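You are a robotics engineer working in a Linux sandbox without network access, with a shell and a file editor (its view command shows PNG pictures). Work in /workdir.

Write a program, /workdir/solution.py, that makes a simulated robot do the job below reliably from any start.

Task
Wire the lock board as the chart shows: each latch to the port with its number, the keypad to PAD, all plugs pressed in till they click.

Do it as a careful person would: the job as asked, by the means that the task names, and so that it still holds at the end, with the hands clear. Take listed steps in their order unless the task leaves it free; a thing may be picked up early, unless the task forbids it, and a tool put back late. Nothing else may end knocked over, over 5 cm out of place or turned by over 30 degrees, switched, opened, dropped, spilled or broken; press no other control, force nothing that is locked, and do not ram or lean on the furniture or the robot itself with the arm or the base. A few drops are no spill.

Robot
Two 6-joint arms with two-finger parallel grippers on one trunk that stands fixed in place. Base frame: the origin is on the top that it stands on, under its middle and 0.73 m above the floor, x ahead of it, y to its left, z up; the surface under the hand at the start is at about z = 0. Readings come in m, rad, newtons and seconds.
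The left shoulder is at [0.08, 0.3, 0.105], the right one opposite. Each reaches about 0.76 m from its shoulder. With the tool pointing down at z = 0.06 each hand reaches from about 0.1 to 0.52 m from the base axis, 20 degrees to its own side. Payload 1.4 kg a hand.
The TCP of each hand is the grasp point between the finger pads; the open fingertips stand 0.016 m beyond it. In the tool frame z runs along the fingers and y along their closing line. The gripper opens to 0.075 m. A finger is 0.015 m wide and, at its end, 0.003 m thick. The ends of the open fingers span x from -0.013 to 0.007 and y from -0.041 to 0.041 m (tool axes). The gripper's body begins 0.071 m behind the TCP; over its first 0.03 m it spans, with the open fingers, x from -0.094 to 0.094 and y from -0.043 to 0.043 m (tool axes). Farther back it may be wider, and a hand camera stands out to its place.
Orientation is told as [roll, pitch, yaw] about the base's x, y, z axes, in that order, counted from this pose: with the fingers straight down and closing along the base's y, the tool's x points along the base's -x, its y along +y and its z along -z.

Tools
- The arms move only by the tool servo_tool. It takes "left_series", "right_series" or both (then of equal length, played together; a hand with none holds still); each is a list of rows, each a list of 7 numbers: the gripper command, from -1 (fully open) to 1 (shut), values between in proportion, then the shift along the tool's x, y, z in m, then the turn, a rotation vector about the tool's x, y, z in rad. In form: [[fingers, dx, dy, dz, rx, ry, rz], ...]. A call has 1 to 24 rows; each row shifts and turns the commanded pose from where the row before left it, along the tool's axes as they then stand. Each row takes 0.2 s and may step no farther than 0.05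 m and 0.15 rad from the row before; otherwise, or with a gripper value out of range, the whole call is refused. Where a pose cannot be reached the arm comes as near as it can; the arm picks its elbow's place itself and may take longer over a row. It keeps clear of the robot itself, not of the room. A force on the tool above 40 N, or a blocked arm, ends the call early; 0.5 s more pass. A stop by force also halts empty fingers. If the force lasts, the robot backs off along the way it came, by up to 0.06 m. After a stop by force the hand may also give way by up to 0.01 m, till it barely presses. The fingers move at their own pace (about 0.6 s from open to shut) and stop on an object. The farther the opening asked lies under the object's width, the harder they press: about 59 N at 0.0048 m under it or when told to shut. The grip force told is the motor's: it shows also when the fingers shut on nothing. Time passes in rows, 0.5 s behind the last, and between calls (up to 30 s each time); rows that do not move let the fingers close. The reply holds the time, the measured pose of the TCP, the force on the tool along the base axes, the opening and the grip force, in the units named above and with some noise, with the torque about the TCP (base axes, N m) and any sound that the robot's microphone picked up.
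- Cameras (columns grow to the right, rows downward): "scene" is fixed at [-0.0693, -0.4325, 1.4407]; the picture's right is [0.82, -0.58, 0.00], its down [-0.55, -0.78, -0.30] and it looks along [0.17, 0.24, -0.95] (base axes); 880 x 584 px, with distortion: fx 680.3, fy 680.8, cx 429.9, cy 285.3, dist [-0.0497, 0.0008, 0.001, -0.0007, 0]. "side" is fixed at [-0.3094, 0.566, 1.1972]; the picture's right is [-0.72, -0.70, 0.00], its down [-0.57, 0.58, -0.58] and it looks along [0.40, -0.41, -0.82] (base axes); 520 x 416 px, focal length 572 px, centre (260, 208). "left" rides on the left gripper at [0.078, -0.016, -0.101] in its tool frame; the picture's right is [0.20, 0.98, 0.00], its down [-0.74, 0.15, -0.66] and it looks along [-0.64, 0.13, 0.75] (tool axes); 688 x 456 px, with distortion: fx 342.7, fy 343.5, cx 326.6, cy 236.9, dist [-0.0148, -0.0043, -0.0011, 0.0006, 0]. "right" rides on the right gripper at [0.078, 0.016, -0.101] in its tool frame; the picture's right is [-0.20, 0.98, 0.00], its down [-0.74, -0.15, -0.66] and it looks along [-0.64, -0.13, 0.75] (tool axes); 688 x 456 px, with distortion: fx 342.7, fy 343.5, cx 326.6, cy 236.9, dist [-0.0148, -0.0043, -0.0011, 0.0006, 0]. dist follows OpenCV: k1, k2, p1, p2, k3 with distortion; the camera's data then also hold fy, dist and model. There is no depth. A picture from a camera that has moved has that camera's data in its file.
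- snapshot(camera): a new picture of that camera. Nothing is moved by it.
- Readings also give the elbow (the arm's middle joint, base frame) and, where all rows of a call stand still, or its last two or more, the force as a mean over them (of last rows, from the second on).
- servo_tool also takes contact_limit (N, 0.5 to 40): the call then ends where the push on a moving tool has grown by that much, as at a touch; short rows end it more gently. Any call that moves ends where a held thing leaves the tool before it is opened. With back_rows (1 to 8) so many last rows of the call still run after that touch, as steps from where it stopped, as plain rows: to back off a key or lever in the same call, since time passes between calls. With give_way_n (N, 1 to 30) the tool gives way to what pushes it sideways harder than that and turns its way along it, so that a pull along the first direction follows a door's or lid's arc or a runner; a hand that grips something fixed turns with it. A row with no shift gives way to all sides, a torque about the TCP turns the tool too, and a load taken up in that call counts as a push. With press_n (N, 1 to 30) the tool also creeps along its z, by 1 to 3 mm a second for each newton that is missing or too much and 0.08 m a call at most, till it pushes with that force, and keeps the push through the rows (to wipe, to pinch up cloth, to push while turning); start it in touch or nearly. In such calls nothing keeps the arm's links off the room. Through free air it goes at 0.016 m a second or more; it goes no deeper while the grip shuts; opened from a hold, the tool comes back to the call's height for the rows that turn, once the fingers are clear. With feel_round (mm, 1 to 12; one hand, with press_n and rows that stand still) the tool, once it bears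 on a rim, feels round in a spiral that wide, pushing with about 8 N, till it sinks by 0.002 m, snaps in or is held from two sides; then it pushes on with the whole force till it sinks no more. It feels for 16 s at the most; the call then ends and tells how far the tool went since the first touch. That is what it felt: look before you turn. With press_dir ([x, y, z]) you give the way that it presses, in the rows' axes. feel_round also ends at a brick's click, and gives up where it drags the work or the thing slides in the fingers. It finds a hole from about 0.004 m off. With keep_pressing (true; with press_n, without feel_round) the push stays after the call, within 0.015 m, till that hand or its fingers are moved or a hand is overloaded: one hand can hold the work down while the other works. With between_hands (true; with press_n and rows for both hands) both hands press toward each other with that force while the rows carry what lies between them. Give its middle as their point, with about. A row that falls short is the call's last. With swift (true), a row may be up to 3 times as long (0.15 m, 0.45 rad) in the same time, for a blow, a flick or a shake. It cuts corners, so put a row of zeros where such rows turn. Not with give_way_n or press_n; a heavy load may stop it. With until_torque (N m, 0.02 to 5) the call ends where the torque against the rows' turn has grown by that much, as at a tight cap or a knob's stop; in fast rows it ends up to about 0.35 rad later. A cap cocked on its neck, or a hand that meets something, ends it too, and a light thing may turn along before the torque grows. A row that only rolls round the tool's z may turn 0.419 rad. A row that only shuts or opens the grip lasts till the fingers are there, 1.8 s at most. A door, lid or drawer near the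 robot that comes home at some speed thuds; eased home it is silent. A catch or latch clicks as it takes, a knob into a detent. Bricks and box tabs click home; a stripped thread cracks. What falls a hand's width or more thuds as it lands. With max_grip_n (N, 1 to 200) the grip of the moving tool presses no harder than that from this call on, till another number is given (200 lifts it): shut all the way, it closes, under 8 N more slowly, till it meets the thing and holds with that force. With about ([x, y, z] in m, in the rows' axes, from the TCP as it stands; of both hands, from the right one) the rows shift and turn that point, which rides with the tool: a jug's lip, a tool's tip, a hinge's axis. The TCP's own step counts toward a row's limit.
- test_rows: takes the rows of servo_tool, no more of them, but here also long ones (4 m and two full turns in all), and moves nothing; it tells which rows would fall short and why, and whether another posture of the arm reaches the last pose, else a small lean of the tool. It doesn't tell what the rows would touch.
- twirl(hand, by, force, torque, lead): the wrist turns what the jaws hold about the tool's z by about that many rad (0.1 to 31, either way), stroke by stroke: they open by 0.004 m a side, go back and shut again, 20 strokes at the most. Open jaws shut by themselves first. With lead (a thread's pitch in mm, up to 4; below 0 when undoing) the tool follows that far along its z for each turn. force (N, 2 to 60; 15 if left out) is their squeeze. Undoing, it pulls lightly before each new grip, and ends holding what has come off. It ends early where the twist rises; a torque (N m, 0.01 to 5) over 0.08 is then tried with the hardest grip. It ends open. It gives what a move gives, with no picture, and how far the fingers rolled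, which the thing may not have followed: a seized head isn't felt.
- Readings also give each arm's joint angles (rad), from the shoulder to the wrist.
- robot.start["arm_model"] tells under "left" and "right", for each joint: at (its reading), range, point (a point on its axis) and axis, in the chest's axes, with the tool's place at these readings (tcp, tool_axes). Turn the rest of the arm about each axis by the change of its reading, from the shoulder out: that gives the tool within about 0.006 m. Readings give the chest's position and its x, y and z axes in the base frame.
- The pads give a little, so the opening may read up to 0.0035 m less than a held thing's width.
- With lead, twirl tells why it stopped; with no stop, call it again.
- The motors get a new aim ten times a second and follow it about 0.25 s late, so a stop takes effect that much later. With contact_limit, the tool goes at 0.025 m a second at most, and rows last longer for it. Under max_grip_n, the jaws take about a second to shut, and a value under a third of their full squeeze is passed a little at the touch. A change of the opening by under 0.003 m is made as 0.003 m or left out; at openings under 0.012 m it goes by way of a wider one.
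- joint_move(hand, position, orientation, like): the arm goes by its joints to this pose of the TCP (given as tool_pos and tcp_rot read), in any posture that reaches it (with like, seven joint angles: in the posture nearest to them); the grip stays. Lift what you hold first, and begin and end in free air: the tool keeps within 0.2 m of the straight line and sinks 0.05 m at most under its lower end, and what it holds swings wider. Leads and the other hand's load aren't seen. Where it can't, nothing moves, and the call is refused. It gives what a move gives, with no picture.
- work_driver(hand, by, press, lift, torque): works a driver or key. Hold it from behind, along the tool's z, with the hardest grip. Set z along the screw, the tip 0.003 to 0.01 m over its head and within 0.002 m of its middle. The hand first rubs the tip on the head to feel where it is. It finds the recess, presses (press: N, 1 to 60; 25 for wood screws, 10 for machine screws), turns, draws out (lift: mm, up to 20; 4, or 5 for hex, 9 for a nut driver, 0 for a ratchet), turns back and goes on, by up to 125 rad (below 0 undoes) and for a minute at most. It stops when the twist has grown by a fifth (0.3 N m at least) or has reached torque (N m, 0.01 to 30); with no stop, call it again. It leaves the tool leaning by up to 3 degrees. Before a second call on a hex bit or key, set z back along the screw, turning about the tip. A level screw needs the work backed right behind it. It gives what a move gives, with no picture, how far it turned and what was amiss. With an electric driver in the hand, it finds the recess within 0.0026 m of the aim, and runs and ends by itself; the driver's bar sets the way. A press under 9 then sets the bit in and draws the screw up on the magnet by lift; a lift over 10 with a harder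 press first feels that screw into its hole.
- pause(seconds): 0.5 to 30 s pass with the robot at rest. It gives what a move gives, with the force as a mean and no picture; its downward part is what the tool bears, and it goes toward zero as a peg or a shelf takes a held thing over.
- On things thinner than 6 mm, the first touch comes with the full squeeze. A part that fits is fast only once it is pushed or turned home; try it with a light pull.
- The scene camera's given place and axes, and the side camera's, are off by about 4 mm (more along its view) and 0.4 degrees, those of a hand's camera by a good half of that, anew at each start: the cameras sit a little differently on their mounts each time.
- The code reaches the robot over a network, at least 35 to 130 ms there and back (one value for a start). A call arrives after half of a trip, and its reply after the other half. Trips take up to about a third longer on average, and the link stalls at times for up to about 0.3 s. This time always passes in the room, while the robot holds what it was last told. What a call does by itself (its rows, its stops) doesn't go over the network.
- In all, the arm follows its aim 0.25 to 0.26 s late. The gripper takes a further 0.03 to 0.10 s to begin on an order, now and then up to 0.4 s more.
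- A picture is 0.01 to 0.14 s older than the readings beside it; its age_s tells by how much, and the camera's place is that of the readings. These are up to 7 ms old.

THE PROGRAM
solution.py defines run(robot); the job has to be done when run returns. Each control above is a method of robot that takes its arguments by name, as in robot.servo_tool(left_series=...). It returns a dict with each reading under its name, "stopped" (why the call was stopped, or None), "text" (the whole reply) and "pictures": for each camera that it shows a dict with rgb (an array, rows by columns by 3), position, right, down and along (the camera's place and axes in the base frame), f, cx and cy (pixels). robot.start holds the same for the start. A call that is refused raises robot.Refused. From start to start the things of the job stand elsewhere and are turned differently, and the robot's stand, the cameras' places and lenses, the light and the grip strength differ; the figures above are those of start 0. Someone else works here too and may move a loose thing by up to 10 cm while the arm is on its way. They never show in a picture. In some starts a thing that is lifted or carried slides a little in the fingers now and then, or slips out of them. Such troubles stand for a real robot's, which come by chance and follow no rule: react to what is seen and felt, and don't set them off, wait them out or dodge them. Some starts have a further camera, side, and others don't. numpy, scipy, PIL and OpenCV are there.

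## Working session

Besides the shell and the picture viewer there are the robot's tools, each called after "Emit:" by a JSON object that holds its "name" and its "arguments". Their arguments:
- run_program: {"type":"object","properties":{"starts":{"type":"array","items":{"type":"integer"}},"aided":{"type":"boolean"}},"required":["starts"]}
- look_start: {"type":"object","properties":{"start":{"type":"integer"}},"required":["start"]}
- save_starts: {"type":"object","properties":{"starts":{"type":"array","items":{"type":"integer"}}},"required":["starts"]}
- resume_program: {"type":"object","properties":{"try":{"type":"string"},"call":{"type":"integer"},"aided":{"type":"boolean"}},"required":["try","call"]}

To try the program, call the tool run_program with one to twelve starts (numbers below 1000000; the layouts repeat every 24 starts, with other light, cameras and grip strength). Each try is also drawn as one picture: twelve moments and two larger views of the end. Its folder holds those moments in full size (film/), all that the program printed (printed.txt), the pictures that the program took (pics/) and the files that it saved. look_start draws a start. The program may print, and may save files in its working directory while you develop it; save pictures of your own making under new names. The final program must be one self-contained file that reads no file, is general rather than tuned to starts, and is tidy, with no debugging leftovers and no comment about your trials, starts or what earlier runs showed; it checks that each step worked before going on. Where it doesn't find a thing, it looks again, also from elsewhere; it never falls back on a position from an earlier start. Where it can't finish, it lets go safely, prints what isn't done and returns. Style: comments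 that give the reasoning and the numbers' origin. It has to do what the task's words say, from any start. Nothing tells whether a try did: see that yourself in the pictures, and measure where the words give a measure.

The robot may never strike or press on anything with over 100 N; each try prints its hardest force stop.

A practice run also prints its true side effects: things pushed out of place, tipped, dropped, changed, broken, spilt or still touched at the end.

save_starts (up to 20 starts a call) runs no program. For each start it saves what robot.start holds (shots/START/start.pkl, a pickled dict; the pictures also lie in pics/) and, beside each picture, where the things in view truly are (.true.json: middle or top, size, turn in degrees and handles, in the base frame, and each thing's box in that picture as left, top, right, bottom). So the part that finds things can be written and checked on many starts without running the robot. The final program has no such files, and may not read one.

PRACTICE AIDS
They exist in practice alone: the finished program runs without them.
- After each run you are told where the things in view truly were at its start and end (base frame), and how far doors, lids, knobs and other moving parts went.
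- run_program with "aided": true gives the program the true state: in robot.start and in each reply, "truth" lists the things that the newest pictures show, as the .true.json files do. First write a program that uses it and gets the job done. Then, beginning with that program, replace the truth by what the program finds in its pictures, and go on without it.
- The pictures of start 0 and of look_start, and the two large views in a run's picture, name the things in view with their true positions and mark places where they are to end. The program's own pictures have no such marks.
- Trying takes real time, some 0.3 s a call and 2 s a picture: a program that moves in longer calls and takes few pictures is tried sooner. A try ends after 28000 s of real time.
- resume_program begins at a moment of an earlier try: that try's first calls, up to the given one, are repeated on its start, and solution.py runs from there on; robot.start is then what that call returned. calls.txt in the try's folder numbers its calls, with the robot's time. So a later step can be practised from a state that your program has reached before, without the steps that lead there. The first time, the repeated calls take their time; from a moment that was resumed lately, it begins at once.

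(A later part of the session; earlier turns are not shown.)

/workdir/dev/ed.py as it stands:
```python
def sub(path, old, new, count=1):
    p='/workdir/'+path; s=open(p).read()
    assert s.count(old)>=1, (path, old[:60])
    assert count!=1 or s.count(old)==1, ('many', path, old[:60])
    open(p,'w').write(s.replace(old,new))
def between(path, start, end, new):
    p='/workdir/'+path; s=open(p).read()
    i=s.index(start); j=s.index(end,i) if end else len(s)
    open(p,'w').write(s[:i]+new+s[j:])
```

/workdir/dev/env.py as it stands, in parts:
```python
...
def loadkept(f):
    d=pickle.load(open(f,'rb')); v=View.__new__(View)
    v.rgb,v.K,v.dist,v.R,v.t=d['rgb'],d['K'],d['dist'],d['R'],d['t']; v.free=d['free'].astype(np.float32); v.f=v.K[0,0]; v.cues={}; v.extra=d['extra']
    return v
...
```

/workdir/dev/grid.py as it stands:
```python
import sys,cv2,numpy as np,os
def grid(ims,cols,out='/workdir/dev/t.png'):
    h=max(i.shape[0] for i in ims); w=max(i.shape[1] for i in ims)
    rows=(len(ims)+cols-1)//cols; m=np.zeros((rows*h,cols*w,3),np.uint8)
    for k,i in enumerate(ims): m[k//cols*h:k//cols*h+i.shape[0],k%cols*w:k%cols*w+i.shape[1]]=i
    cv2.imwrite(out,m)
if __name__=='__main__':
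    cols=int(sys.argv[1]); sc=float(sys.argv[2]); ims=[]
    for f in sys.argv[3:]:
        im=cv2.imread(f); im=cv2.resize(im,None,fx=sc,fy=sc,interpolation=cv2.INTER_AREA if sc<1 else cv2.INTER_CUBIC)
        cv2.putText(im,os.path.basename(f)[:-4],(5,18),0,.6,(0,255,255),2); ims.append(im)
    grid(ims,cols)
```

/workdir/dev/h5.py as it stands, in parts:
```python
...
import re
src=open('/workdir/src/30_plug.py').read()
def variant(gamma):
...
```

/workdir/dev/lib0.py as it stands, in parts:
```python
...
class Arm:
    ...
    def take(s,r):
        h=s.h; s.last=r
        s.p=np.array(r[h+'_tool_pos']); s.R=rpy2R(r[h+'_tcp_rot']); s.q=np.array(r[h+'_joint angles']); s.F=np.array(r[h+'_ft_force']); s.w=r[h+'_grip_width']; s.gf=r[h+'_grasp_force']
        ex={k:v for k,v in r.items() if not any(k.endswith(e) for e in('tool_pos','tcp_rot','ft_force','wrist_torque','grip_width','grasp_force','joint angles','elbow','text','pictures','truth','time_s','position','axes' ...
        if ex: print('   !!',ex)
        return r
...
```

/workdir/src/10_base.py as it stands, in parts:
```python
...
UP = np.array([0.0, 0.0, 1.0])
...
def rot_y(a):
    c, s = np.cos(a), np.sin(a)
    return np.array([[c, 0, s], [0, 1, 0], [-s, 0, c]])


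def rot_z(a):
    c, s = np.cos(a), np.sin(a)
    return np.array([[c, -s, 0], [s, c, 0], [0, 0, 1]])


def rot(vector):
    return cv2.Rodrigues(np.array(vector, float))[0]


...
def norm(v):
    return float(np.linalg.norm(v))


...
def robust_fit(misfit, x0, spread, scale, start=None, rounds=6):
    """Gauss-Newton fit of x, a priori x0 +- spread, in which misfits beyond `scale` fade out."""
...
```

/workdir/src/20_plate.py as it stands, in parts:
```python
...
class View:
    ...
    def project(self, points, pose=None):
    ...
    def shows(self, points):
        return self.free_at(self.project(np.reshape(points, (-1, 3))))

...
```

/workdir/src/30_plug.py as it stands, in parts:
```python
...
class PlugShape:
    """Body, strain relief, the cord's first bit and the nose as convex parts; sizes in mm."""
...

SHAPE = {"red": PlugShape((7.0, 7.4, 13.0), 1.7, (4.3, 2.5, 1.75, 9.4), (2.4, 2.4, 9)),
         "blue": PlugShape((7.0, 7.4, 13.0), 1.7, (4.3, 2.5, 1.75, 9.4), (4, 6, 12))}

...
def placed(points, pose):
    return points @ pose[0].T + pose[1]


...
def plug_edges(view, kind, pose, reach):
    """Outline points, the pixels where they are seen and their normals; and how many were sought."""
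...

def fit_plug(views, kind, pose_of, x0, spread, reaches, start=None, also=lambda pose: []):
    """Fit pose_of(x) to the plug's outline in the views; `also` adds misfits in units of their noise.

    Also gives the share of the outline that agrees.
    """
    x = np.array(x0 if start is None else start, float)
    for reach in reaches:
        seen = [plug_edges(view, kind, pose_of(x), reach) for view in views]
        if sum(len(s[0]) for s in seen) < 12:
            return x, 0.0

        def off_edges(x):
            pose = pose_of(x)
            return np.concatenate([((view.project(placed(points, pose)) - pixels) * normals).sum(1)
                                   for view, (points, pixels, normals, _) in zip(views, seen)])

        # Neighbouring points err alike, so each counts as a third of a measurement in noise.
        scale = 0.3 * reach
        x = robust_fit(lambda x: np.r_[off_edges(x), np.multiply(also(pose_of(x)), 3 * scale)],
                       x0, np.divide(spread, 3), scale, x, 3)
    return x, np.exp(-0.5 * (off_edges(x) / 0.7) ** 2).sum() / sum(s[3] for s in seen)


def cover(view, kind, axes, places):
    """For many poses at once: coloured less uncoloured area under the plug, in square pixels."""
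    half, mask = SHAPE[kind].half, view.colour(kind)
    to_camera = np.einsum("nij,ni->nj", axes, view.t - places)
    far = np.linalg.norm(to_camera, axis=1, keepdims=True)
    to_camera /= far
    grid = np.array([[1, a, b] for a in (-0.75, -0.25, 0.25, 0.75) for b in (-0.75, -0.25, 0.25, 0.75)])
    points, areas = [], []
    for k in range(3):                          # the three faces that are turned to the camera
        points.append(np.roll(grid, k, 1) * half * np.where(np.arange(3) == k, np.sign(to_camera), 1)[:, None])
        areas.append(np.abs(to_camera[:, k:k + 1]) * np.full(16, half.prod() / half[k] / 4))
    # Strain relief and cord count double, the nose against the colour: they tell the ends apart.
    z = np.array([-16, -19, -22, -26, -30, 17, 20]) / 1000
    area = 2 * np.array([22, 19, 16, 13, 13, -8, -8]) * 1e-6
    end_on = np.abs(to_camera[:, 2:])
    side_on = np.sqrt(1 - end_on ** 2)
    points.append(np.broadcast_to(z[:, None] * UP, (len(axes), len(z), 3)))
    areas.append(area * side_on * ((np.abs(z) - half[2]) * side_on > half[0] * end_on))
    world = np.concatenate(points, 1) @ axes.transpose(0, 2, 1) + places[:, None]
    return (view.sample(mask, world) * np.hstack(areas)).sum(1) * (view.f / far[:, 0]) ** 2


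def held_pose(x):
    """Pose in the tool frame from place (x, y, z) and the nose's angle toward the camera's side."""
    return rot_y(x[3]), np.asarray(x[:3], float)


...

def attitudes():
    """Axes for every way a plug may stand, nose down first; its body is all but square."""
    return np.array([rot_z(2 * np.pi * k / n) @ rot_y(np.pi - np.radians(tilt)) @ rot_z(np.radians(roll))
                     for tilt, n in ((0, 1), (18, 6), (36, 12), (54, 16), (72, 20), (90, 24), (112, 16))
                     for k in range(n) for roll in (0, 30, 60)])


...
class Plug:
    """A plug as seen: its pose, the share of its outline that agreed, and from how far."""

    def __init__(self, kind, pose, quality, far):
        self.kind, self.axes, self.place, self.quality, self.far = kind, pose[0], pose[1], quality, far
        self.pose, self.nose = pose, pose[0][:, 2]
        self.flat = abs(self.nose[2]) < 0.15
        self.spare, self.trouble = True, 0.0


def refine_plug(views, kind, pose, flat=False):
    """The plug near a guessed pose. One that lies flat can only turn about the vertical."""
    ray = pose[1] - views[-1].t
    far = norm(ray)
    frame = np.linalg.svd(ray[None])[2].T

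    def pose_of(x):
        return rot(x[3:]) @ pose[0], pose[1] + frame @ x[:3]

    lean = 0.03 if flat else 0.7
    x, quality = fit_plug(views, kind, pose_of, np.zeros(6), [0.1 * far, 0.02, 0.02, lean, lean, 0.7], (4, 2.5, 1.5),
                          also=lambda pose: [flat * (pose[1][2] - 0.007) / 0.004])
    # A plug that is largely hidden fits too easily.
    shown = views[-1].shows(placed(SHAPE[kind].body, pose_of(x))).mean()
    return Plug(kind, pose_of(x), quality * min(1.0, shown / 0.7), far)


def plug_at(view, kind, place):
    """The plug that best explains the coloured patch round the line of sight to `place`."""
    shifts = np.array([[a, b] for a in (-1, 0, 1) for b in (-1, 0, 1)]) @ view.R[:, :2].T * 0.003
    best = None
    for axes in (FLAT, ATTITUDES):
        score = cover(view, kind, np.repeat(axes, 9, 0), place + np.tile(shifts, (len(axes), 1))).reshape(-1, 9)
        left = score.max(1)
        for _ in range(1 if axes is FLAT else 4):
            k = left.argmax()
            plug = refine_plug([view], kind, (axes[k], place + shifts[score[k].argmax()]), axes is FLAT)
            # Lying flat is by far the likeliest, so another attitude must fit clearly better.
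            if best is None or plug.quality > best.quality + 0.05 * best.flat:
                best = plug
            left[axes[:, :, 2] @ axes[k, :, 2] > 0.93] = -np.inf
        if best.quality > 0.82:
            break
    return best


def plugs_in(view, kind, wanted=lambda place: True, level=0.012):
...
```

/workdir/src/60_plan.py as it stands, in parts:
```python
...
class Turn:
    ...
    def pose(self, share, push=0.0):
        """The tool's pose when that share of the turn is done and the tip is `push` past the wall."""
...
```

```bash
cd /workdir; cat dev/mk.py dev/dbg.py dev/ed.py dev/sv.py dev/env.py; ls runs
```

```text
# usage: mk.py [limit] [checkpoint]   (debug build)    |   mk.py final
import glob,sys
a=sys.argv[1:]
files=sorted(glob.glob('/workdir/src/[0-8]*.py'))
if a and a[0]=='final':
    text="\n\n\n".join(open(f).read().strip("\n") for f in files+['/workdir/src/90_run.py'])+"\n"
else:
    text="\n\n\n".join(open(f).read().strip("\n") for f in files+['/workdir/dev/dbg.py']+a[2:])+"\n"
    text+=f"LIMIT={int(a[0]) if a else 0}\nRESUME={('/workdir/runs/'+a[1]) if len(a)>1 and a[1]!='-' else None!r}\n"
compile(text,'solution.py','exec')
open('/workdir/solution.py','w').write(text)
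print(len(text.splitlines()),'lines')
import pickle, time, traceback, os, functools
np.set_printoptions(precision=1, suppress=True, linewidth=220)
D = np.degrees
G = dict(calls=0, t=0.0, n=0, job=None, w0=time.time(), view=None, truth=None)

def log(*a):
    with open("log.txt", "a") as f:
        print(f"[{G['calls']:4d} {G['t']:6.1f} w{time.time() - G['w0']:4.0f}]", *a, file=f)

class Proxy:
    def __init__(self, robot):
        self._r = robot; self.start = robot.start; self.Refused = robot.Refused
    def __getattr__(self, name):
        def call(**kw):
            r = getattr(self._r, name)(**kw)
            G['calls'] += 1; G['t'] = r.get("time_s", G['t'])
            if r.get("heard") or r.get("stopped"): log("   !!", name, "heard", r.get("heard"), "stopped", r.get("stopped"))
            if name == "snapshot": G['truth'] = r.get("truth")
            return r
        return call

def loc(p): return G['job'].room.plate.local(p) + [0, 0, 18]
def hs(h): return f"(x{h[0]*1000:.1f} y{h[1]*1000:.1f} z{h[2]*1000:.1f} a{D(h[3]):.0f})"
def ps(p): return f"{p.kind[0]}{loc(p.place)} hd{D(np.arctan2(p.nose[1], p.nose[0])):.0f} tl{D(np.arccos(-p.nose[2])):.0f} q{p.quality:.2f}"
def pos(pose): return f"{loc(pose[0])} f{D(facing_of(pose[1])):.0f} t{D(np.arcsin(pose[1][:, 2] @ heading(facing_of(pose[1])))):.0f} r{D(np.arcsin(pose[1][2, 1])):.0f}"
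def near_truth(arm, p):
    out = []
    for t in G['truth'] or []:
        if t["name"].endswith("plug"):
            c = np.array(t["centre"]) + arm.error[8:11]
            if norm(c - p) < 0.025: out.append(f"TRUE{loc(c)} hd{t['yaw'] - 90:.0f} tl{t['tilt']}")
    return " ".join(out)

def wrap_method(cls, name, before=None, after=None):
    old = getattr(cls, name)
    @functools.wraps(old)
    def new(self, *a, **k):
        if before: before(self, *a, **k)
        r = old(self, *a, **k)
        if after: after(self, r, *a, **k)
        return r
    setattr(cls, name, new)

def save_view(arm, view):
    G['n'] += 1; G['view'] = view
    os.makedirs("v", exist_ok=True)
    pickle.dump(dict(png=cv2.imencode(".png", view.rgb)[1], K=view.K, dist=view.dist, R=view.R, t=view.t, hand=arm.hand, mount=arm.mount,
                     opening=arm.opening, truth=G['truth'], error=arm.error.copy(), plate=(G['job'].room.plate.origin, G['job'].room.plate.yaw), pose=arm.pose), open(f"v/{G['n']:03d}.pkl", "wb"))

_sp = Arm.sight_plate
def sight(self, view, plate):
    p0 = self.at(GRIP); n = _sp(self, view, plate); save_view(self, view)
    log(f"  v{G['n']} {self.hand} {pos(self.pose)} marks {n} d{(self.at(GRIP) - p0) * 1000}")
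    return n
Arm.sight_plate = sight

_fh = fit_held
def fit_held(view, kind, guess, reach):
    h, q = _fh(view, kind, guess, reach); arm = G['job'].active
    log(f"    held {hs(h)} q{q:.2f} guess {hs(guess)} open {arm.opening*1000:.1f}/{arm.squeeze} tip {loc(arm.at(tip_of(kind, h)))} mid {loc(arm.at(h[:3]))}", near_truth(arm, arm.at(h[:3])))
    return h, q

_pi = plugs_in
def plugs_in(*a, **k):
    t = time.process_time(); r = _pi(*a, **k)
    log(f"    plugs ({time.process_time() - t:.1f}s)", "; ".join(ps(p) for p in r)); return r

def checkpoint(job, *a):
    job.pending = list(a) if isinstance(a[0], Planner) else None
    if job.pending: a[0].known = {}
    robot = job.robot
    job.robot = None
    for arm in job.arms.values(): arm.robot = None; arm.reply = {k: v for k, v in arm.reply.items() if k != "pictures"}
    def plain(o):
        if isinstance(o, (Job, Arm, Room, Plate, Plug, Planner)): return ("OBJ", type(o).__name__, id(o), plain(o.__dict__))
        if isinstance(o, dict): return {k: plain(v) for k, v in o.items()}
        if isinstance(o, list): return [plain(v) for v in o]
        return o
    pickle.dump((plain(job), G['calls'], G['n']), open(f"cp{G['calls']:04d}.pkl", "wb"))
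    job.robot = robot
    for arm in job.arms.values(): arm.robot = robot
    log("  cp") if job.pending else log("=== CONNECT", *a)

def restore(path, robot):
    data, G['calls'], G['n'] = pickle.load(open(path, "rb")); made = {}
    def live(o):
        if isinstance(o, tuple) and len(o) == 4 and isinstance(o[0], str) and o[0] == "OBJ":
            if o[2] not in made:
                cls = globals()[o[1]]; made[o[2]] = cls.__new__(cls); made[o[2]].__dict__.update(live(o[3]))
            return made[o[2]]
        if isinstance(o, dict): return {k: live(v) for k, v in o.items()}
        if isinstance(o, list): return [live(v) for v in o]
        return o
    job = live(data); job.robot = robot
    for k, v in Job(robot).__dict__.items(): job.__dict__.setdefault(k, v)
    for arm in job.arms.values(): arm.robot = robot
    return job

wrap_method(Job, "connect", before=checkpoint)
wrap_method(Job, "seat", before=checkpoint)
wrap_method(Job, "prepare", after=lambda s, r: log("plate", s.room.plate.origin * 1000, D(s.room.plate.yaw), "chart", s.room.chart, "spots", len(s.spots), "mounts", [a.mount[1] * 1000 for a in s.arms.values()]))
wrap_method(Job, "best_of", after=lambda s, r, plugs, *a: log(f"  best of {len(plugs)}: {r[0]:.1f}", *((ps(r[1]), r[2].arm.hand, pos(r[3])) if r[1] else ())))
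wrap_method(Job, "track", after=lambda s, r, *a: log("    track", ps(r), near_truth(s.active, r.place)))
wrap_method(Job, "turn", before=lambda s, arm, t, h: log(f"  TURN {hs(t.held)} -> {D(t.angle):.0f} at {loc(t.spot)} way {D(t.way):.0f} tilts {D(t.first_tilt):.0f} {D(t.last_tilt):.0f}"))
wrap_method(Job, "insert", before=lambda s, arm, kind, socket, held, facing, *a: log(f"  INSERT {socket} {hs(held)} facing {D(facing):.0f}"))
wrap_method(Job, "recover", before=lambda s: log("  RECOVER", traceback.format_exc().strip().splitlines()[-1]))
wrap_method(Planner, "grasp", after=lambda s, r, plug, *a, **k: k.get("near") is not None and log(f"    grasp {r[0]:.1f}", *((pos(r[1]), hs(r[2])) if r[1] else ())))
_push = Job.push
def push(self, arm, kind, held, facing, place, *a, **k):
    tip = tip_of(kind, held); send = arm.send
    hole = min((self.room.plate.point(*s) for s in SOCKETS.values()), key=lambda h: norm(h - place))
    def logged(*a, **k):
        send(*a, **k); log("      push tip", (arm.at(tip) - hole) * 1000, "F", np.array(arm.reply[arm.hand + "_ft_force"]), "axis", D((arm.pose[1] @ rot_y(held[3]))[:2, 2]))
    log("      over tip", (arm.at(tip) - hole) * 1000)
    arm.send = logged
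    try: return _push(self, arm, kind, held, facing, place, *a, **k)
    finally: del arm.send
Job.push = push
_route = Room.route
def route(self, arm, goal, height):
    j, g = _route(self, arm, goal, height)
    if g < 0.008: log(f"    route gap {g*1000:.0f}")
    return j, g
Room.route = route

class Enough(BaseException): pass

def run(robot):
    robot = Proxy(robot); G['w0'] = time.time()
    try:
        if RESUME:
            job = G['job'] = restore(RESUME, robot)
        else:
            job = G['job'] = Job(robot)
        if LIMIT:
            count = [0]
            def stop(*a):
                count[0] += 1
                if count[0] > LIMIT: checkpoint(job, "stop"); raise Enough
            wrap_method(Job, "connect", before=stop)
        if not RESUME: job.prepare()
        elif getattr(job, "pending", None):
            try: job.seat(*job.pending)
            except Setback as why: print(why); job.recover()
        job.work()
    except Enough:
        pass
    except Exception:
        log(traceback.format_exc()); print(traceback.format_exc()[-150:])
    log("END seated", list(job.room.seated)); print("seated", len(job.room.seated), "t", G['t'], "wall", round(time.time() - G['w0']))
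def sub(path, old, new, count=1):
    p='/workdir/'+path; s=open(p).read()
    assert s.count(old)>=1, (path, old[:60])
    assert count!=1 or s.count(old)==1, ('many', path, old[:60])
    open(p,'w').write(s.replace(old,new))
def between(path, start, end, new):
    p='/workdir/'+path; s=open(p).read()
    i=s.index(start); j=s.index(end,i) if end else len(s)
    open(p,'w').write(s[:i]+new+s[j:])
# show saved views: sv.py RUN n n n [crop]
from env import *
def loadv(run,n):
    d=pickle.load(open(glob.glob(f'/workdir/runs/{run}*/v/{n:03d}.pkl')[0],'rb')); v=View.__new__(View)
    v.rgb=cv2.imdecode(d['png'],1); v.K,v.dist,v.R,v.t=d['K'],d['dist'],d['R'],d['t']; v.f=v.K[0,0]; v.cues={}; v.d=d
    v.free=np.ones(v.rgb.shape[:2],np.float32)
    for polygon in finger_outlines(v,d['mount'],d['opening']): cv2.fillConvexPoly(v.free,np.round(polygon).astype(np.int32),0.0)
    v.free[355:]=0
    return v
def crop(v,k=2.5):
    im=cv2.resize(logshow(v.rgb)[120:310,250:420],None,fx=k,fy=k,interpolation=cv2.INTER_CUBIC); return im
if __name__=='__main__':
    run=sys.argv[1]; c='crop' in sys.argv; ims=[]
    for n in [int(a) for a in sys.argv[2:] if a!='crop']:
        v=loadv(run,n); im=crop(v) if c else v.rgb[:370,:,::-1].copy()
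        cv2.putText(im,str(n),(5,20),0,.7,(0,255,255),2); ims.append(im)
    grid(ims,4 if c else 2)
import glob,json,pickle,time,sys
for _f in sorted(glob.glob('/workdir/src/[0-8]*.py')): exec(compile(open(_f).read(),_f,'exec'))
np.set_printoptions(precision=4,suppress=True,linewidth=200)
from grid import grid
def load(s): return pickle.load(open(f'/workdir/shots/{s}/start.pkl','rb'))
def loadview(f):
    c=json.load(open(f[:-4]+'.json')); c['rgb']=cv2.imread(f)[:,:,::-1].copy(); return View(c)
def drawplug(view,kind,pose,im,k=1,o=(0,0)):
    s=SHAPE[kind]
    for P,col in((s.body,(0,255,0)),(s.sleeve,(255,255,0)),(s.nose,(0,255,255))):
        cv2.polylines(im,[(((outline_of(view,P,pose)-o+.5)*k-.5)*8).astype(np.int32)],True,col,1,cv2.LINE_AA,3)
def loadkept(f):
    d=pickle.load(open(f,'rb')); v=View.__new__(View)
    v.rgb,v.K,v.dist,v.R,v.t=d['rgb'],d['K'],d['dist'],d['R'],d['t']; v.free=d['free'].astype(np.float32); v.f=v.K[0,0]; v.cues={}; v.extra=d['extra']
    return v
def logshow(rgb):
    g=np.log(rgb[...,::-1].astype(np.float32)+4)-np.log(4); return np.clip(g/np.log(55)*255,0,255).astype(np.uint8)
D=np.degrees; Rd=np.radians
def scatter(x,y,title='',lim=None,size=(420,300),cols=None):
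    im=np.full((size[1],size[0],3),255,np.uint8)
    x0,x1,y0,y1=lim or (min(x),max(x),min(y),max(y))
    P=lambda a,b:(int((a-x0)/(x1-x0)*size[0]),int((y1-b)/(y1-y0)*size[1]))
    st=lambda r:10**np.floor(np.log10(r/2.01))/2*(1 if r/10**np.floor(np.log10(r/2.01))<8 else 2)
    for a in np.arange(np.ceil(x0/st(x1-x0)),x1/st(x1-x0))*st(x1-x0): cv2.line(im,P(a,y0),P(a,y1),(150,)*3 if abs(a)<1e-9 else (225,)*3); cv2.putText(im,f'{a:g}',(P(a,0)[0]+1,size[1]-3),0,.35,(0,0,0))
    for b in np.arange(np.ceil(y0/st(y1-y0)),y1/st(y1-y0))*st(y1-y0): cv2.line(im,P(x0,b),P(x1,b),(150,)*3 if abs(b)<1e-9 else (225,)*3); cv2.putText(im,f'{b:g}',(2,P(0,b)[1]-2),0,.35,(0,0,0))
    for i,(a,b) in enumerate(zip(x,y)): cv2.circle(im,P(a,b),2,cols[i] if cols else (200,0,0),-1)
    cv2.putText(im,title,(40,15),0,.5,(0,0,200)); cv2.rectangle(im,(0,0),(size[0]-1,size[1]-1),(0,0,0)); return im
002_start1
004_start2
005_start7
006_start20
007_start20
008_start20
009_start20
010_start20
011_start20
012_start20
013_start20
014_start20
015_start20
016_start20
017_start20
018_start20
019_start13
019_start18
019_start3
019_start9
020_start3
020_start9
021_start1
021_start20
022_start20
022_start7
023_start20
023_start7
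```

```bash
cd /workdir/dev && cat > /tmp/e.py <<'EOF'
from ed import *
P='src/30_plug.py'
sub(P,'PlugShape((7.0, 7.4, 13.0), 1.7, (4.3, 2.5, 1.75, 9.4), (2.4, 2.4, 9))','PlugShape((7.0, 7.5, 13.0), 1.7, (4.3, 2.5, 1.75, 9.4), (2.4, 2.4, 9))')
sub(P,'PlugShape((7.0, 7.4, 13.0), 1.7, (4.3, 2.5, 1.75, 9.4), (4, 6, 12))}','''PlugShape((7.0, 7.5, 13.0), 1.7, (4.3, 2.5, 1.75, 9.4), (4, 6, 12))}
# Blur and glare let a plug's colour end this many pixels inside its outline, give or take.
SHRINK = 0.35, 0.2''')
between(P,'def fit_plug(','def cover(','''def fit_plug(view, kind, pose_of, x0, spread, start=None, also=lambda pose: []):
    """Fit pose_of(x) to the plug's outline; `also` adds misfits in units of their noise.

    Also gives the share of the outline that agrees.
    """
    x = np.r_[x0 if start is None else start, SHRINK[0]]
    for reach in (4, 2.5, 1.5):
        points, pixels, normals, sought = plug_edges(view, kind, pose_of(x[:-1]), reach)
        if len(points) < 12:
            return x[:-1], 0.0

        def off_edges(x):
            return ((view.project(placed(points, pose_of(x[:-1]))) - pixels) * normals).sum(1) - x[-1]

        # Neighbouring points err alike, so it takes nine of them to make one measurement.
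        scale = 0.3 * reach
        x = robust_fit(lambda x: np.r_[off_edges(x), np.repeat(also(pose_of(x[:-1])), 9) * scale],
                       np.r_[x0, SHRINK[0]], np.r_[spread, SHRINK[1]] / 3, scale, x, 3)
    return x[:-1], np.exp(-0.5 * (off_edges(x) / 0.7) ** 2).sum() / sought


''')
between(P,'def held_pose(','def attitudes(','''class Held:
    """A plug between the pads: its place in the tool frame, and its nose's angle from the fingers'
    direction toward the camera's side. `across` tells that the pads span its wider side."""

    def __init__(self, kind, across, place, angle):
        self.kind, self.across, self.place, self.angle = kind, across, np.array(place, float), angle
        self.pose = rot_y(angle) @ rot_z(0 if across else np.pi / 2), self.place
        self.tip = placed(SHAPE[kind].tip * UP, self.pose)

    def at(self, place, angle):
        return Held(self.kind, self.across, place, angle)


def fit_held(view, guess, shift, turn):
    """The plug within that shift and turn of the guess, and the fit's quality; the view is in tool axes."""
    def pose_of(x):
        return guess.at(x[:3], x[3]).pose

    x0, steps = np.r_[guess.place * [1, 0, 1], guess.angle], np.linspace(-1, 1, 11)
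    grid = x0 + np.array([[a * shift, 0, b * shift, c * turn] for c in steps for a in steps for b in steps])
    axes = Rotation.from_euler("y", grid[:, 3]).as_matrix()
    score = cover(view, guess.kind, axes, grid[:, :3]).reshape(len(steps), -1)
    starts = grid.reshape(len(steps), -1, 4)
    x, quality = max((fit_plug(view, guess.kind, pose_of, x0, [shift, 0.0006, shift, turn], starts[k, score[k].argmax()])
                      for k in np.argsort(-score.max(1))[:3]), key=lambda fit: fit[1])
    return guess.at(x[:3], x[3]), quality


''')
between(P,'def refine_plug(','def plug_at(','''def lowest(kind, pose):
    return placed(np.vstack([SHAPE[kind].body, SHAPE[kind].nose]), pose)[:, 2].min()


def refine_plug(view, kind, pose, flat=False):
    """The plug near a guessed pose. One that lies flat can only turn about the vertical."""
    ray = pose[1] - view.t
    far = norm(ray)
    frame = np.linalg.svd(ray[None])[2].T

    def pose_of(x):
        return rot(x[3:]) @ pose[0], pose[1] + frame @ x[:3]

    # Most plugs rest on the bench, or on the plate 3 mm above it.
    lean = 0.03 if flat else 0.7
    x, quality = fit_plug(view, kind, pose_of, np.zeros(6), [0.1 * far, 0.02, 0.02, lean, lean, 0.7],
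                          also=lambda pose: [(lowest(kind, pose) - 0.001) / 0.003])
    # A plug that is largely hidden fits too easily.
    shown = view.shows(placed(SHAPE[kind].body, pose_of(x))).mean()
    return Plug(kind, pose_of(x), quality * min(1.0, shown / 0.7))


def either_side(view, plug):
    """The plug as it is or rolled by a quarter, whichever fits better; its sides differ by 1 mm only."""
    fits = [refine_plug(view, plug.kind, (plug.axes @ rot_z(roll), plug.place), plug.flat) for roll in (0, np.pi / 2)]
    return max(fits, key=lambda fit: fit.quality + 0.02 * (fit is fits[0]))


''')
sub(P,'''its pose, the share of its outline that agreed, and from how far."""

    def __init__(self, kind, pose, quality, far):
        self.kind, self.axes, self.place, self.quality, self.far = kind, pose[0], pose[1], quality, far''','''its pose and the share of its outline that agreed."""

    def __init__(self, kind, pose, quality):
        self.kind, self.axes, self.place, self.quality = kind, pose[0], pose[1], quality''')
sub(P,'refine_plug([view], kind, (axes[k]','refine_plug(view, kind, (axes[k]')
sub(P,'''            break
    return best
''','''            break
    return either_side(view, best)
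''')
EOF
python3 /tmp/e.py 2>&1 || PYTHONPATH=. python3 /tmp/e.py; cd /workdir; ls runs/021_start20 runs/023_start20 runs/023_start7 | head -50; cat runs/023_start20/log.txt | cut -c1-200
```

```text
Traceback (most recent call last):
  File "/tmp/e.py", line 1, in <module>
    from ed import *
ModuleNotFoundError: No module named 'ed'
runs/021_start20:
calls.txt
cp0003.pkl
cp0069.pkl
cp0125.pkl
cp0129.pkl
cp0188.pkl
film
film.png
log.txt
pics
printed.txt
solution.py
v

runs/023_start20:
calls.txt
cp0003.pkl
cp0017.pkl
cp0050.pkl
cp0065.pkl
cp0130.pkl
film
film.png
log.txt
pics
printed.txt
solution.py
v

runs/023_start7:
calls.txt
cp0003.pkl
cp0016.pkl
cp0051.pkl
cp0065.pkl
cp0101.pkl
film
film.png
log.txt
pics
printed.txt
solution.py
v
[   3    5.1 w   7] plate [394.3 -45.8  18. ] 0.0 chart (np.float64(-270.0), np.float64(180.0)) spots 116 mounts [array([  79.1,  -14.5, -101.9]), array([  79.2,   16.3, -102.1])]
[   3    5.1 w   7] === CONNECT blue keypad None
[   5    9.1 w  12]   v1 right [ -24.3 -106.7  175.2] f91 t31 r-2 marks 16 d[-12.2  -3.    0.6]
[   7   12.9 w  17]   v2 right [ -43.8 -418.6  156.7] f150 t-15 r0 marks 0 d[0. 0. 0.]
[   7   12.9 w  17]     plugs (0.0s) b[ -47.3 -489.5    1.8] hd-152 tl90 q0.92; b[ -24.8 -532.5    2.6] hd-152 tl90 q0.92
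[   7   12.9 w  18]   best of 2: 9.8 b[ -47.3 -489.5    1.8] hd-152 tl90 q0.92 right [ -48.3 -490.    12.3] f-152 t5 r0
[   9   17.3 w  23]   v3 right [ -46.3 -488.    68.3] f-152 t5 r0 marks 0 d[0. 0. 0.]
[   9   17.3 w  23]     plugs (0.0s) b[ -29.3 -528.2    4.6] hd-151 tl91 q0.92; b[ -51.9 -485.6    3.6] hd-152 tl90 q0.91
[   9   17.3 w  23]     track b[ -51.9 -485.6    3.6] hd-152 tl90 q0.91 
[   9   17.3 w  23]     grasp 4.8 [ -52.8 -486.    14.1] f-152 t5 r0 (x-2.0 y0.0 z10.4 a85)
[  11   19.2 w  26]   v4 right [ -51.4 -487.    33. ] f-152 t6 r-0 marks 0 d[0. 0. 0.]
[  11   19.2 w  26]     track b[ -51.5 -484.7    3.1] hd-152 tl91 q0.89 
[  11   19.2 w  26]     grasp 4.8 [ -50.8 -484.2   13.5] f-152 t16 r-1 (x-2.0 y0.0 z10.2 a75)
[  13   20.4 w  28]   v5 right [ -47.  -481.    30.4] f-152 t15 r-1 marks 0 d[0. 0. 0.]
[  13   20.4 w  28]     track b[ -52.3 -482.3    4.4] hd-151 tl91 q0.83 
[  13   20.4 w  28]     grasp 4.8 [ -51.5 -481.8   14.8] f-151 t16 r-0 (x-2.0 y0.0 z10.2 a75)
[  17   23.8 w  34]   v6 right [ -38.8 -473.3   64.4] f-152 t16 r-0 marks 0 d[0. 0. 0.]
[  17   23.8 w  34]     held (x-1.2 y-0.2 z11.5 a73) q0.89 guess (x-2.0 y0.0 z10.2 a75) open 13.9/52.9 tip [ -62.5 -486.4   52.7] mid [ -40.6 -474.5   53.1] 
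[  17   23.8 w  34]   cp
[  17   23.8 w  34]   TURN (x-1.2 y-0.2 z11.5 a73) -> 15 at [-112. -132.   18.] way -90 tilts -21 -10
[  19   27.9 w  47]   v7 right [-109.3 -109.4   62.7] f-90 t-20 r0 marks 22 d[ 2.4  0.9 -0.3]
[  19   27.9 w  47]     held (x-0.4 y-0.1 z10.7 a73) q0.90 guess (x-1.2 y-0.2 z11.5 a73) open 13.9/53.0 tip [-109.4 -125.2   37.5] mid [-109.2 -105.4   52.7] 
[  23   33.0 w  58]   v8 right [-112.4 -116.2   42.1] f-89 t-14 r1 marks 21 d[ 0.1  3.3 -0. ]
[  23   33.0 w  58]     held (x-3.2 y-0.3 z14.0 a62) q0.94 guess (x-0.6 y-0.1 z11.0 a44) open 15.0/4.5 tip [-112.1 -128.3   12.5] mid [-112.2 -109.8   29.3] 
[  25   35.5 w  62]   TURN (x-3.2 y-0.3 z14.0 a62) -> 15 at [-112. -132.   18.] way -90 tilts -10 -10
[  27   36.4 w  65]   v9 right [-112.5 -112.3   65.6] f-90 t-9 r0 marks 18 d[-0.5 -1.7 -0.3]
[  27   36.4 w  65]     held (x-3.2 y-0.3 z13.9 a62) q0.94 guess (x-3.2 y-0.3 z14.0 a62) open 13.9/53.2 tip [-112.2 -126.7   37.1] mid [-112.1 -106.9   52.4] 
[  31   41.5 w  78]   v10 right [-111.8 -120.2   43.9] f-89 t-14 r0 marks 21 d[ 0.4  2.6 -0.4]
[  31   41.5 w  78]     held (x-3.9 y-0.2 z13.7 a52) q0.90 guess (x-4.3 y-0.3 z12.7 a38) open 15.0/5.7 tip [-111.5 -128.8   11.9] mid [-111.7 -113.2   31.5] 
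[  33   44.1 w  82]   TURN (x-3.9 y-0.2 z13.7 a52) -> 15 at [-112. -132.   18.] way -90 tilts -10 -10
[  35   45.0 w  86]   v11 right [-111.4 -115.6   69.2] f-90 t-9 r-0 marks 21 d[-0.6 -1.6  0.3]
[  35   45.0 w  86]     held (x-4.2 y-0.3 z14.3 a53) q0.92 guess (x-3.9 y-0.2 z13.7 a52) open 13.9/52.9 tip [-111.1 -126.4   37.7] mid [-111.1 -109.1   55.8] 
[  41   51.9 w 101]   v12 right [-112.1 -123.6   44.3] f-89 t-13 r0 marks 22 d[ 0.2  2.1 -0.4]
[  41   51.9 w 101]     held (x-6.1 y-0.4 z15.8 a43) q0.88 guess (x-5.2 y-0.3 z13.1 a34) open 15.0/5.0 tip [-111.7 -126.6    8.7] mid [-111.8 -114.1   30.4] 
[  43   53.2 w 105]   v13 right [-110.5 -136.5   44.8] f-90 t-12 r-0 marks 21 d[ 1.  -0.3 -0.1]
[  43   53.2 w 105]     held (x-10.8 y-0.0 z16.0 a20) q0.83 guess (x-5.2 y-0.3 z13.1 a34) open 15.0/5.3 tip [-110.4 -126.1    6.7] mid [-110.5 -122.5   31.4] 
[  45   55.5 w 110]   RECOVER <run_path>.Setback: the plug does not turn in the fingers
[  50   62.8 w 123] === CONNECT blue keypad None
[  50   62.8 w 123]   best of 0: inf
[  54   68.2 w 130]   v14 right [ -45.8 -353.3  156. ] f180 t-14 r0 marks 4 d[-0.7  1.1  0.4]
[  54   68.2 w 131]     plugs (0.1s) b[ -39.5 -469.8    6.4] hd164 tl93 q0.93; b[ -19.6 -269.8    3. ] hd118 tl89 q0.84
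[  56   69.8 w 133]   v15 right [ -96.6 -260.2  156.3] f-180 t-15 r0 marks 15 d[-0.8  0.5 -0.9]
[  56   69.8 w 133]     plugs (0.1s) b[ -17.6 -271.7    2. ] hd118 tl89 q0.84; b[  -4.8 -512.7  -34.7] hd165 tl90 q0.83
[  56   69.8 w 134]   best of 1: 9.6 b[ -17.6 -271.7    2. ] hd118 tl89 q0.84 right [ -16.8 -269.8   12.4] f118 t4 r-9
[  58   73.9 w 138]   v16 right [  -9.3 -269.8   66.8] f118 t3 r-9 marks 0 d[0. 0. 0.]
[  58   73.9 w 138]     plugs (0.0s) b[ -25.1 -275.6    0.2] hd118 tl90 q0.85
[  58   73.9 w 138]     track b[ -25.1 -275.6    0.2] hd118 tl90 q0.85 
[  58   73.9 w 138]     grasp 4.6 [ -24.7 -276.3   10.6] f118 t15 r-0 (x-2.0 y0.0 z10.2 a75)
[  60   75.8 w 141]   v17 right [ -22.  -280.4   28.3] f118 t15 r-0 marks 0 d[0. 0. 0.]
[  60   75.8 w 141]     track b[ -24.  -275.    -7.2] hd119 tl90 q0.81 
[  60   75.8 w 141]     grasp 4.5 [ -23.6 -275.5    3.2] f119 t15 r-1 (x-2.0 y0.0 z10.2 a75)
[  65   80.2 w 151]   v18 right [ -17.  -288.3   55.2] f118 t15 r-1 marks 0 d[0. 0. 0.]
[  65   80.2 w 151]     held (x4.1 y-0.9 z18.4 a73) q0.79 guess (x-2.0 y0.0 z10.2 a75) open 12.9/53.0 tip [ -34.2 -259.3   37.5] mid [ -22.3 -281.2   38.5] 
[  65   80.2 w 151]   cp
[  65   80.2 w 151]   TURN (x4.1 y-0.9 z18.4 a73) -> 15 at [-112. -132.   18.] way -90 tilts -21 -10
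[  68   87.1 w 166]   v19 right [-112.1 -109.1   71.6] f-90 t-20 r0 marks 22 d[ 0.2 -1.6  0. ]
[  68   87.1 w 166]     held (x5.2 y-0.7 z17.5 a70) q0.87 guess (x4.1 y-0.9 z18.4 a73) open 12.9/53.2 tip [-111.6 -127.    37.3] mid [-111.5 -107.9   53.4] 
[  74   94.2 w 181]   v20 right [-112.1 -116.9   50.8] f-89 t-14 r-0 marks 24 d[ 0.5  3.6 -0.2]
[  74   94.2 w 181]     held (x1.3 y-0.3 z23.7 a36) q0.69 guess (x1.3 y-0.7 z19.6 a43) open 13.9/4.6 tip [-111.6 -121.7    4.3] mid [-111.9 -112.3   27.5] 
[  76   95.9 w 186]   v21 right [-111.4 -136.    52.7] f-90 t-12 r0 marks 23 d[ 0.  -0.3 -0.1]
[  76   95.9 w 186]     held (x-7.4 y0.0 z25.3 a17) q0.52 guess (x1.3 y-0.7 z19.6 a43) open 13.9/4.7 tip [-111.4 -125.9    4.5] mid [-111.4 -123.6   29.4] 
[  76   95.9 w 186]     held (x-6.5 y-0.5 z26.7 a28) q0.49 guess (x1.3 y-0.7 z19.6 a43) open 13.9/4.7 tip [-110.9 -131.1    3.8] mid [-110.9 -124.2   27.8] 
[  78   98.6 w 193]   INSERT keypad (x-7.4 y0.0 z25.3 a17) facing 180
[  80  101.8 w 202]   v22 right [-178.8 -100.8   94.2] f-180 t-17 r-0 marks 32 d[ 0.3 -1.7 -0.4]
[  80  101.8 w 203]     held (x-8.9 y0.0 z28.1 a15) q0.69 guess (x-7.4 y0.0 z25.3 a17) open 12.9/53.2 tip [-161.2 -101.    45. ] mid [-162.1 -100.8   70. ] 
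[  82  103.2 w 207]   v23 right [-181.5  -98.2   75.5] f-180 t-15 r-0 marks 29 d[-0.2  0.5 -0.4]
[  82  103.2 w 207]     held (x-9.4 y0.1 z29.1 a15) q0.80 guess (x-8.9 y0.0 z28.1 a15) open 12.9/53.0 tip [-164.6  -98.3   24.9] mid [-164.9  -98.2   49.9] 
[  85  105.9 w 214]       over tip [-0.5  0.1  2.2]
[  86  106.7 w 216]       push tip [-0.9 -1.  -2.3] F [0.3 1.2 1.4] axis [-0.3 -0.4]
[  87  108.3 w 219]       push tip [-2.6 -2.2 -4.5] F [ 0.3  1.4 14.7] axis [-0.7 -0.5]
[  88  109.9 w 223]       push tip [-5.7 -3.9 -8.8] F [ 0.3  0.4 23.1] axis [-1.2 -0.7]
[  89  111.5 w 228]       push tip [-6.9 -3.7 -9.6] F [-0.3 -0.5 29.8] axis [-1.4 -0.7]
[  90  112.6 w 230]       push tip [-1.5 -1.7 -3.6] F [-2.3 -0.9  6.5] axis [-0.2 -0. ]
[  93  114.6 w 236]   v24 right [-181.7  -98.5   75.3] f180 t-14 r-0 marks 29 d[-0.5 -0.3  0.2]
[  93  114.6 w 236]     held (x-9.7 y0.0 z29.6 a15) q0.80 guess (x-9.4 y0.1 z29.1 a15) open 12.9/52.7 tip [-165.3  -98.7   24. ] mid [-165.   -98.6   49. ] 
[  95  116.7 w 241]       over tip [-0.6  0.5  3.8]
[  96  117.5 w 243]       push tip [ 0.  -0.1 -0.8] F [ 0.7 -0.4  1.1] axis [-0.  -0.2]
[  97  119.1 w 247]       push tip [-2.5 -2.  -4.5] F [-1.3  1.2 14.8] axis [-0.6 -0.5]
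[  98  120.7 w 251]       push tip [-5.7 -4.  -8.9] F [-1.2  0.3 23.3] axis [-1.2 -0.8]
[  99  122.4 w 255]       push tip [-6.8 -3.8 -9.7] F [-2.8 -1.7 29.7] axis [-1.4 -0.8]
[ 100  123.4 w 258]       push tip [-1.5 -1.9 -3.7] F [-1.4 -0.9  5.1] axis [-0.1 -0.2]
[ 103  125.4 w 264]   v25 right [-183.   -97.    76.8] f180 t-15 r0 marks 29 d[ 0.4 -1.  -0.4]
[ 103  125.4 w 264]     held (x-9.9 y-0.1 z30.0 a16) q0.80 guess (x-9.7 y0.0 z29.6 a15) open 12.9/52.8 tip [-166.   -97.    25.5] mid [-165.6  -97.1   50.5] 
[ 107  129.0 w 272]       over tip [-1.5 -0.1  3.3]
[ 108  129.8 w 275]       push tip [-1.   1.2 -1.5] F [-0.1 -1.3  0.5] axis [ 0.1 -0.1]
[ 109  131.4 w 278]       push tip [-4.3 -0.6 -4.8] F [-1.  -0.9 12.5] axis [-0.5 -0.3]
[ 110  133.0 w 282]       push tip [-7.  -2.7 -9.3] F [ 0.1  0.6 24.5] axis [-1.2 -0.7]
[ 111  134.7 w 285]       push tip [ -7.9  -2.9 -10.2] F [-0.4  1.4 30.6] axis [-1.1 -0.5]
[ 112  135.7 w 288]       push tip [-2.6 -0.9 -4.2] F [-0.5  3.5  7. ] axis [0.2 0.2]
[ 115  137.7 w 294]   v26 right [-179.9  -95.5   75.8] f-180 t-16 r-0 marks 30 d[-0.5  0.3  0.1]
[ 115  137.7 w 294]     held (x-10.1 y-0.1 z30.1 a17) q0.78 guess (x-9.9 y-0.1 z30.0 a16) open 12.9/53.0 tip [-162.   -95.5   24.7] mid [-161.8  -95.5   49.7] 
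[ 119  141.4 w 301]       over tip [ 1.5 -1.8  2.3]
[ 120  142.2 w 303]       push tip [ 2.9  1.  -1.1] F [ 0.7 -1.5  1.5] axis [ 0.1 -0. ]
[ 121  143.8 w 306]       push tip [-0.1 -0.5 -5. ] F [ 0.9  0.8 15.2] axis [-0.6 -0.2]
[ 122  145.4 w 309]       push tip [-3.3 -2.5 -9.4] F [ 0.5 -0.3 25.1] axis [-1.  -0.5]
[ 123  147.0 w 313]       push tip [ -4.6  -2.4 -10.1] F [-1.1 -2.4 30.3] axis [-1.2 -0.4]
[ 124  148.1 w 315]       push tip [ 1.7 -1.  -4.1] F [-0.2  0.7  6.3] axis [0.  0.2]
[ 125  149.3 w 318]   RECOVER <run_path>.Setback: the plug does not click into keypad
[ 130  157.0 w 332] === CONNECT stop
[ 130  157.0 w 332] END seated []
```

```bash
cd /workdir; for r in 008 009 011 012 014 015; do echo $r; ls runs/${r}_start20 | tr '\n' ' ' | cut -c1-600; echo; done; cat dev/x_common.py | head -70
```

```text
008
calls.txt film film.png pics printed.txt s1.pkl solution.py v01_plate.pkl v02_plate.pkl v03_plate.pkl v04_plate.pkl v05_touch.pkl v06_plug.pkl v07_plug.pkl 

009
calls.txt film film.png held03.png held05.png held07.png held09.png pics printed.txt s2.pkl solution.py v01_plug.pkl v02_before.pkl v04_shut.pkl v06_lifted.pkl v08_wall.pkl 

011
calls.txt film film.png held02.png held04.png held06.png held08.png held10.png held12.png held14.png held16.png held18.png held20.png pics printed.txt s3.pkl solution.py v01_wall.pkl v03_pivot.pkl v05_pivot.pkl v07_pivot.pkl v09_pivot.pkl v11_pivot.pkl v13_pivot.pkl v15_pivot.pkl v17_pivot.pkl v19_pivot.pkl 

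012
calls.txt film film.png pics printed.txt s4.pkl solution.py v01_over.pkl v02_over.pkl v03_over.pkl v04_over.pkl 

014
calls.txt film film.png pics printed.txt s5.pkl solution.py v01_over.pkl v02_after.pkl v03_after.pkl 

015
calls.txt film film.png log.pkl pics printed.txt s6.pkl solution.py v01_B.pkl v02_B.pkl v03_B.pkl v04_B.pkl v05_B.pkl v06_B.pkl 

import pickle, time
np.set_printoptions(precision=4, suppress=True, linewidth=200)
D = np.degrees
Rd = np.radians
_n = [0]

def keep(view, name, extra=None):
    _n[0] += 1
    pickle.dump((view, extra), open(f"v{_n[0]:02d}_{name}.pkl", "wb")) if False else None
    pickle.dump(dict(rgb=view.rgb, K=view.K, dist=view.dist, R=view.R, t=view.t, free=view.free.astype(np.uint8), extra=extra), open(f"v{_n[0]:02d}_{name}.pkl", "wb"))

def tell(arm, name):
    p, R = arm.pose
    print(f"[{name}] t={arm.reply['time_s']} p={p*1000} facing={D(facing_of(R)):.1f} z={R[:,2]} F={arm.force} open={arm.opening} grip={arm.reply[arm.hand+'_grasp_force']} stop={arm.reply['stopped']}")
    extra = [k for k in arm.reply if not (k.startswith('left_') or k.startswith('right_') or k.startswith('chest') or k in ('time_s','stopped','text','pictures','truth') or 'joints allow' in k)]
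    for k in extra: print("     EXTRA", k, arm.reply[k])

def save_state(name, **kw):
    out = {}
    for k, a in kw.items():
        if isinstance(a, Arm):
            out[k] = {f: v for f, v in a.__dict__.items() if f != 'robot'}
        else:
            out[k] = a
    pickle.dump(out, open(name + ".pkl", "wb"))

def load_arm(robot, d):
    a = Arm.__new__(Arm); a.__dict__.update(d); a.robot = robot
    return a

def held_pose(x):
    """x: (across x, along z, angle toward the camera) in the tool frame"""
    R = rot_y(x[2])
    return R, np.array([x[0], x[3] if len(x) > 3 else 0.0, x[1]])

def hand_view(arm, view):
    import copy
    v = copy.copy(view); v.R, v.t = arm.mount
    return v

def fit_held(arm, view, kind, guess, spread=(0.004, 0.004, 0.3, 0.001)):
    v = hand_view(arm, view)
    mask = signed_mask(v, kind)
    cands = [np.array([guess[0] + a, guess[1] + b, guess[2] + c, 0]) for a in np.arange(-0.008, 0.0081, 0.002) for b in np.arange(-0.008, 0.0081, 0.002) for c in np.arange(-0.6, 0.61, 0.15)]
    best = max(cands, key=lambda g: overlap(v, kind, mask, held_pose(g)))
    x, q = fit_plug(v, kind, held_pose, np.r_[best[:3], 0], spread, (5, 3, 2))
    im = cv2.resize(view.rgb[110:300, 240:430, ::-1], None, fx=3, fy=3, interpolation=cv2.INTER_CUBIC)
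    s = SHAPE[kind]
    for P, col in ((s.body, (0, 255, 0)), (s.sleeve, (255, 255, 0)), (s.nose, (0, 255, 255))):
        cv2.polylines(im, [(((outline_of(v, P, held_pose(x)) - (240, 110) + .5) * 3 - .5) * 8).astype(np.int32)], True, col, 1, cv2.LINE_AA, 3)
    _n[0] += 1
    cv2.imwrite(f"held{_n[0]:02d}.png", im)
    print(f"  held x={x[0]*1000:.1f} z={x[1]*1000:.1f} y={x[3]*1000:.1f} angle={D(x[2]):.1f} quality={q:.2f}")
    return x

def truth_near(reply, p, name="plug", r=0.04):
    t = reply.get("truth") or []
    t = t["things"] if isinstance(t, dict) else t
    return [{k: v for k, v in x.items() if k in ("name", "centre", "yaw", "tilt", "foot_top_z")} for x in t if name in x["name"] and norm(np.array(x["centre"]) - p) < r]
```

```bash
cd /workdir/dev && cat ../runs/011_start20/printed.txt | cut -c1-260 | grep -v "^\[" | head -60; cat > c1.py <<'EOF'
from env import *
for f in sorted(glob.glob('/workdir/runs/01[1245]*/v*.pkl'))+sorted(glob.glob('/workdir/runs/00[89]*/v*.pkl')):
    v=loadkept(f); print(f[14:], str(v.extra)[:200].replace('\n',' '))
EOF
python3 c1.py | head -40
```

```text
marks 3
  held x=2.4 z=15.2 y=0.5 angle=71.5 quality=0.42
   aim [394.1707 174.3614  38.9516]
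marks 3
  held x=2.7 z=14.9 y=0.6 angle=70.5 quality=0.39
   aim [394.1707 171.4892  42.2121]
marks 3
  held x=2.7 z=14.7 y=0.4 angle=72.0 quality=0.39
   aim [394.1707 168.0944  44.9243]
marks 3
  held x=4.4 z=12.9 y=0.4 angle=68.1 quality=0.35
   aim [394.1707 164.2802  47.0058]
marks 4
  held x=0.5 z=15.9 y=0.4 angle=37.9 quality=0.27
   aim [394.1707 160.1625  48.3934]
marks 5
  held x=-4.8 z=21.6 y=0.6 angle=22.9 quality=0.34
   aim [394.1707 155.8664  49.0448]
marks 5
  held x=-7.6 z=23.0 y=0.5 angle=23.4 quality=0.34
   aim [394.1707 155.8664  49.0448]
marks 6
  held x=-8.2 z=23.1 y=0.4 angle=23.9 quality=0.32
   aim [394.1707 155.8664  49.0448]
marks 5
  held x=-8.1 z=22.8 y=0.5 angle=23.6 quality=0.31
marks 5
  held x=-3.9 z=16.1 y=0.1 angle=17.2 quality=0.17
011_start20/v01_wall.pkl None
011_start20/v03_pivot.pkl None
011_start20/v05_pivot.pkl None
011_start20/v07_pivot.pkl None
011_start20/v09_pivot.pkl None
011_start20/v11_pivot.pkl None
011_start20/v13_pivot.pkl None
011_start20/v15_pivot.pkl None
011_start20/v17_pivot.pkl None
011_start20/v19_pivot.pkl None
012_start20/v01_over.pkl None
012_start20/v02_over.pkl None
012_start20/v03_over.pkl None
012_start20/v04_over.pkl None
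014_start20/v01_over.pkl None
014_start20/v02_after.pkl None
014_start20/v03_after.pkl None
015_start20/v01_B.pkl {'truth': [{'name': 'red lead', 'centre': [0.153, 0.327, 0.003], 'corners': [[0.145, 0.251, 0.007], [0.192, 0.261, 0.007], [0.154, 0.385, 0.002], [0.123, 0.379, 0.002]], 'top_z': 0.007}, {'name': 'red
015_start20/v02_B.pkl {'truth': [{'name': 'red lead', 'centre': [0.153, 0.327, 0.003], 'corners': [[0.145, 0.251, 0.007], [0.192, 0.261, 0.007], [0.154, 0.385, 0.002], [0.123, 0.379, 0.002]], 'top_z': 0.007}, {'name': 'red
015_start20/v03_B.pkl {'truth': [{'name': 'red lead', 'centre': [0.153, 0.327, 0.003], 'corners': [[0.145, 0.251, 0.007], [0.192, 0.261, 0.007], [0.154, 0.385, 0.002], [0.123, 0.379, 0.002]], 'top_z': 0.007}, {'name': 'red
015_start20/v04_B.pkl {'truth': [{'name': 'red lead', 'centre': [0.153, 0.327, 0.003], 'corners': [[0.145, 0.251, 0.007], [0.192, 0.261, 0.007], [0.154, 0.385, 0.002], [0.123, 0.379, 0.002]], 'top_z': 0.007}, {'name': 'red
015_start20/v05_B.pkl {'truth': [{'name': 'red lead', 'centre': [0.153, 0.327, 0.003], 'corners': [[0.145, 0.251, 0.007], [0.192, 0.261, 0.007], [0.154, 0.385, 0.002], [0.123, 0.379, 0.002]], 'top_z': 0.007}, {'name': 'red
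015_start20/v06_B.pkl {'truth': [{'name': 'red lead', 'centre': [0.153, 0.327, 0.003], 'corners': [[0.145, 0.251, 0.007], [0.192, 0.261, 0.007], [0.154, 0.385, 0.002], [0.123, 0.379, 0.002]], 'top_z': 0.007}, {'name': 'red
008_start20/v01_plate.pkl None
008_start20/v02_plate.pkl None
008_start20/v03_plate.pkl None
008_start20/v04_plate.pkl None
008_start20/v05_touch.pkl None
008_start20/v06_plug.pkl None
008_start20/v07_plug.pkl None
009_start20/v01_plug.pkl None
009_start20/v02_before.pkl None
009_start20/v04_shut.pkl None
009_start20/v06_lifted.pkl None
009_start20/v08_wall.pkl None
```

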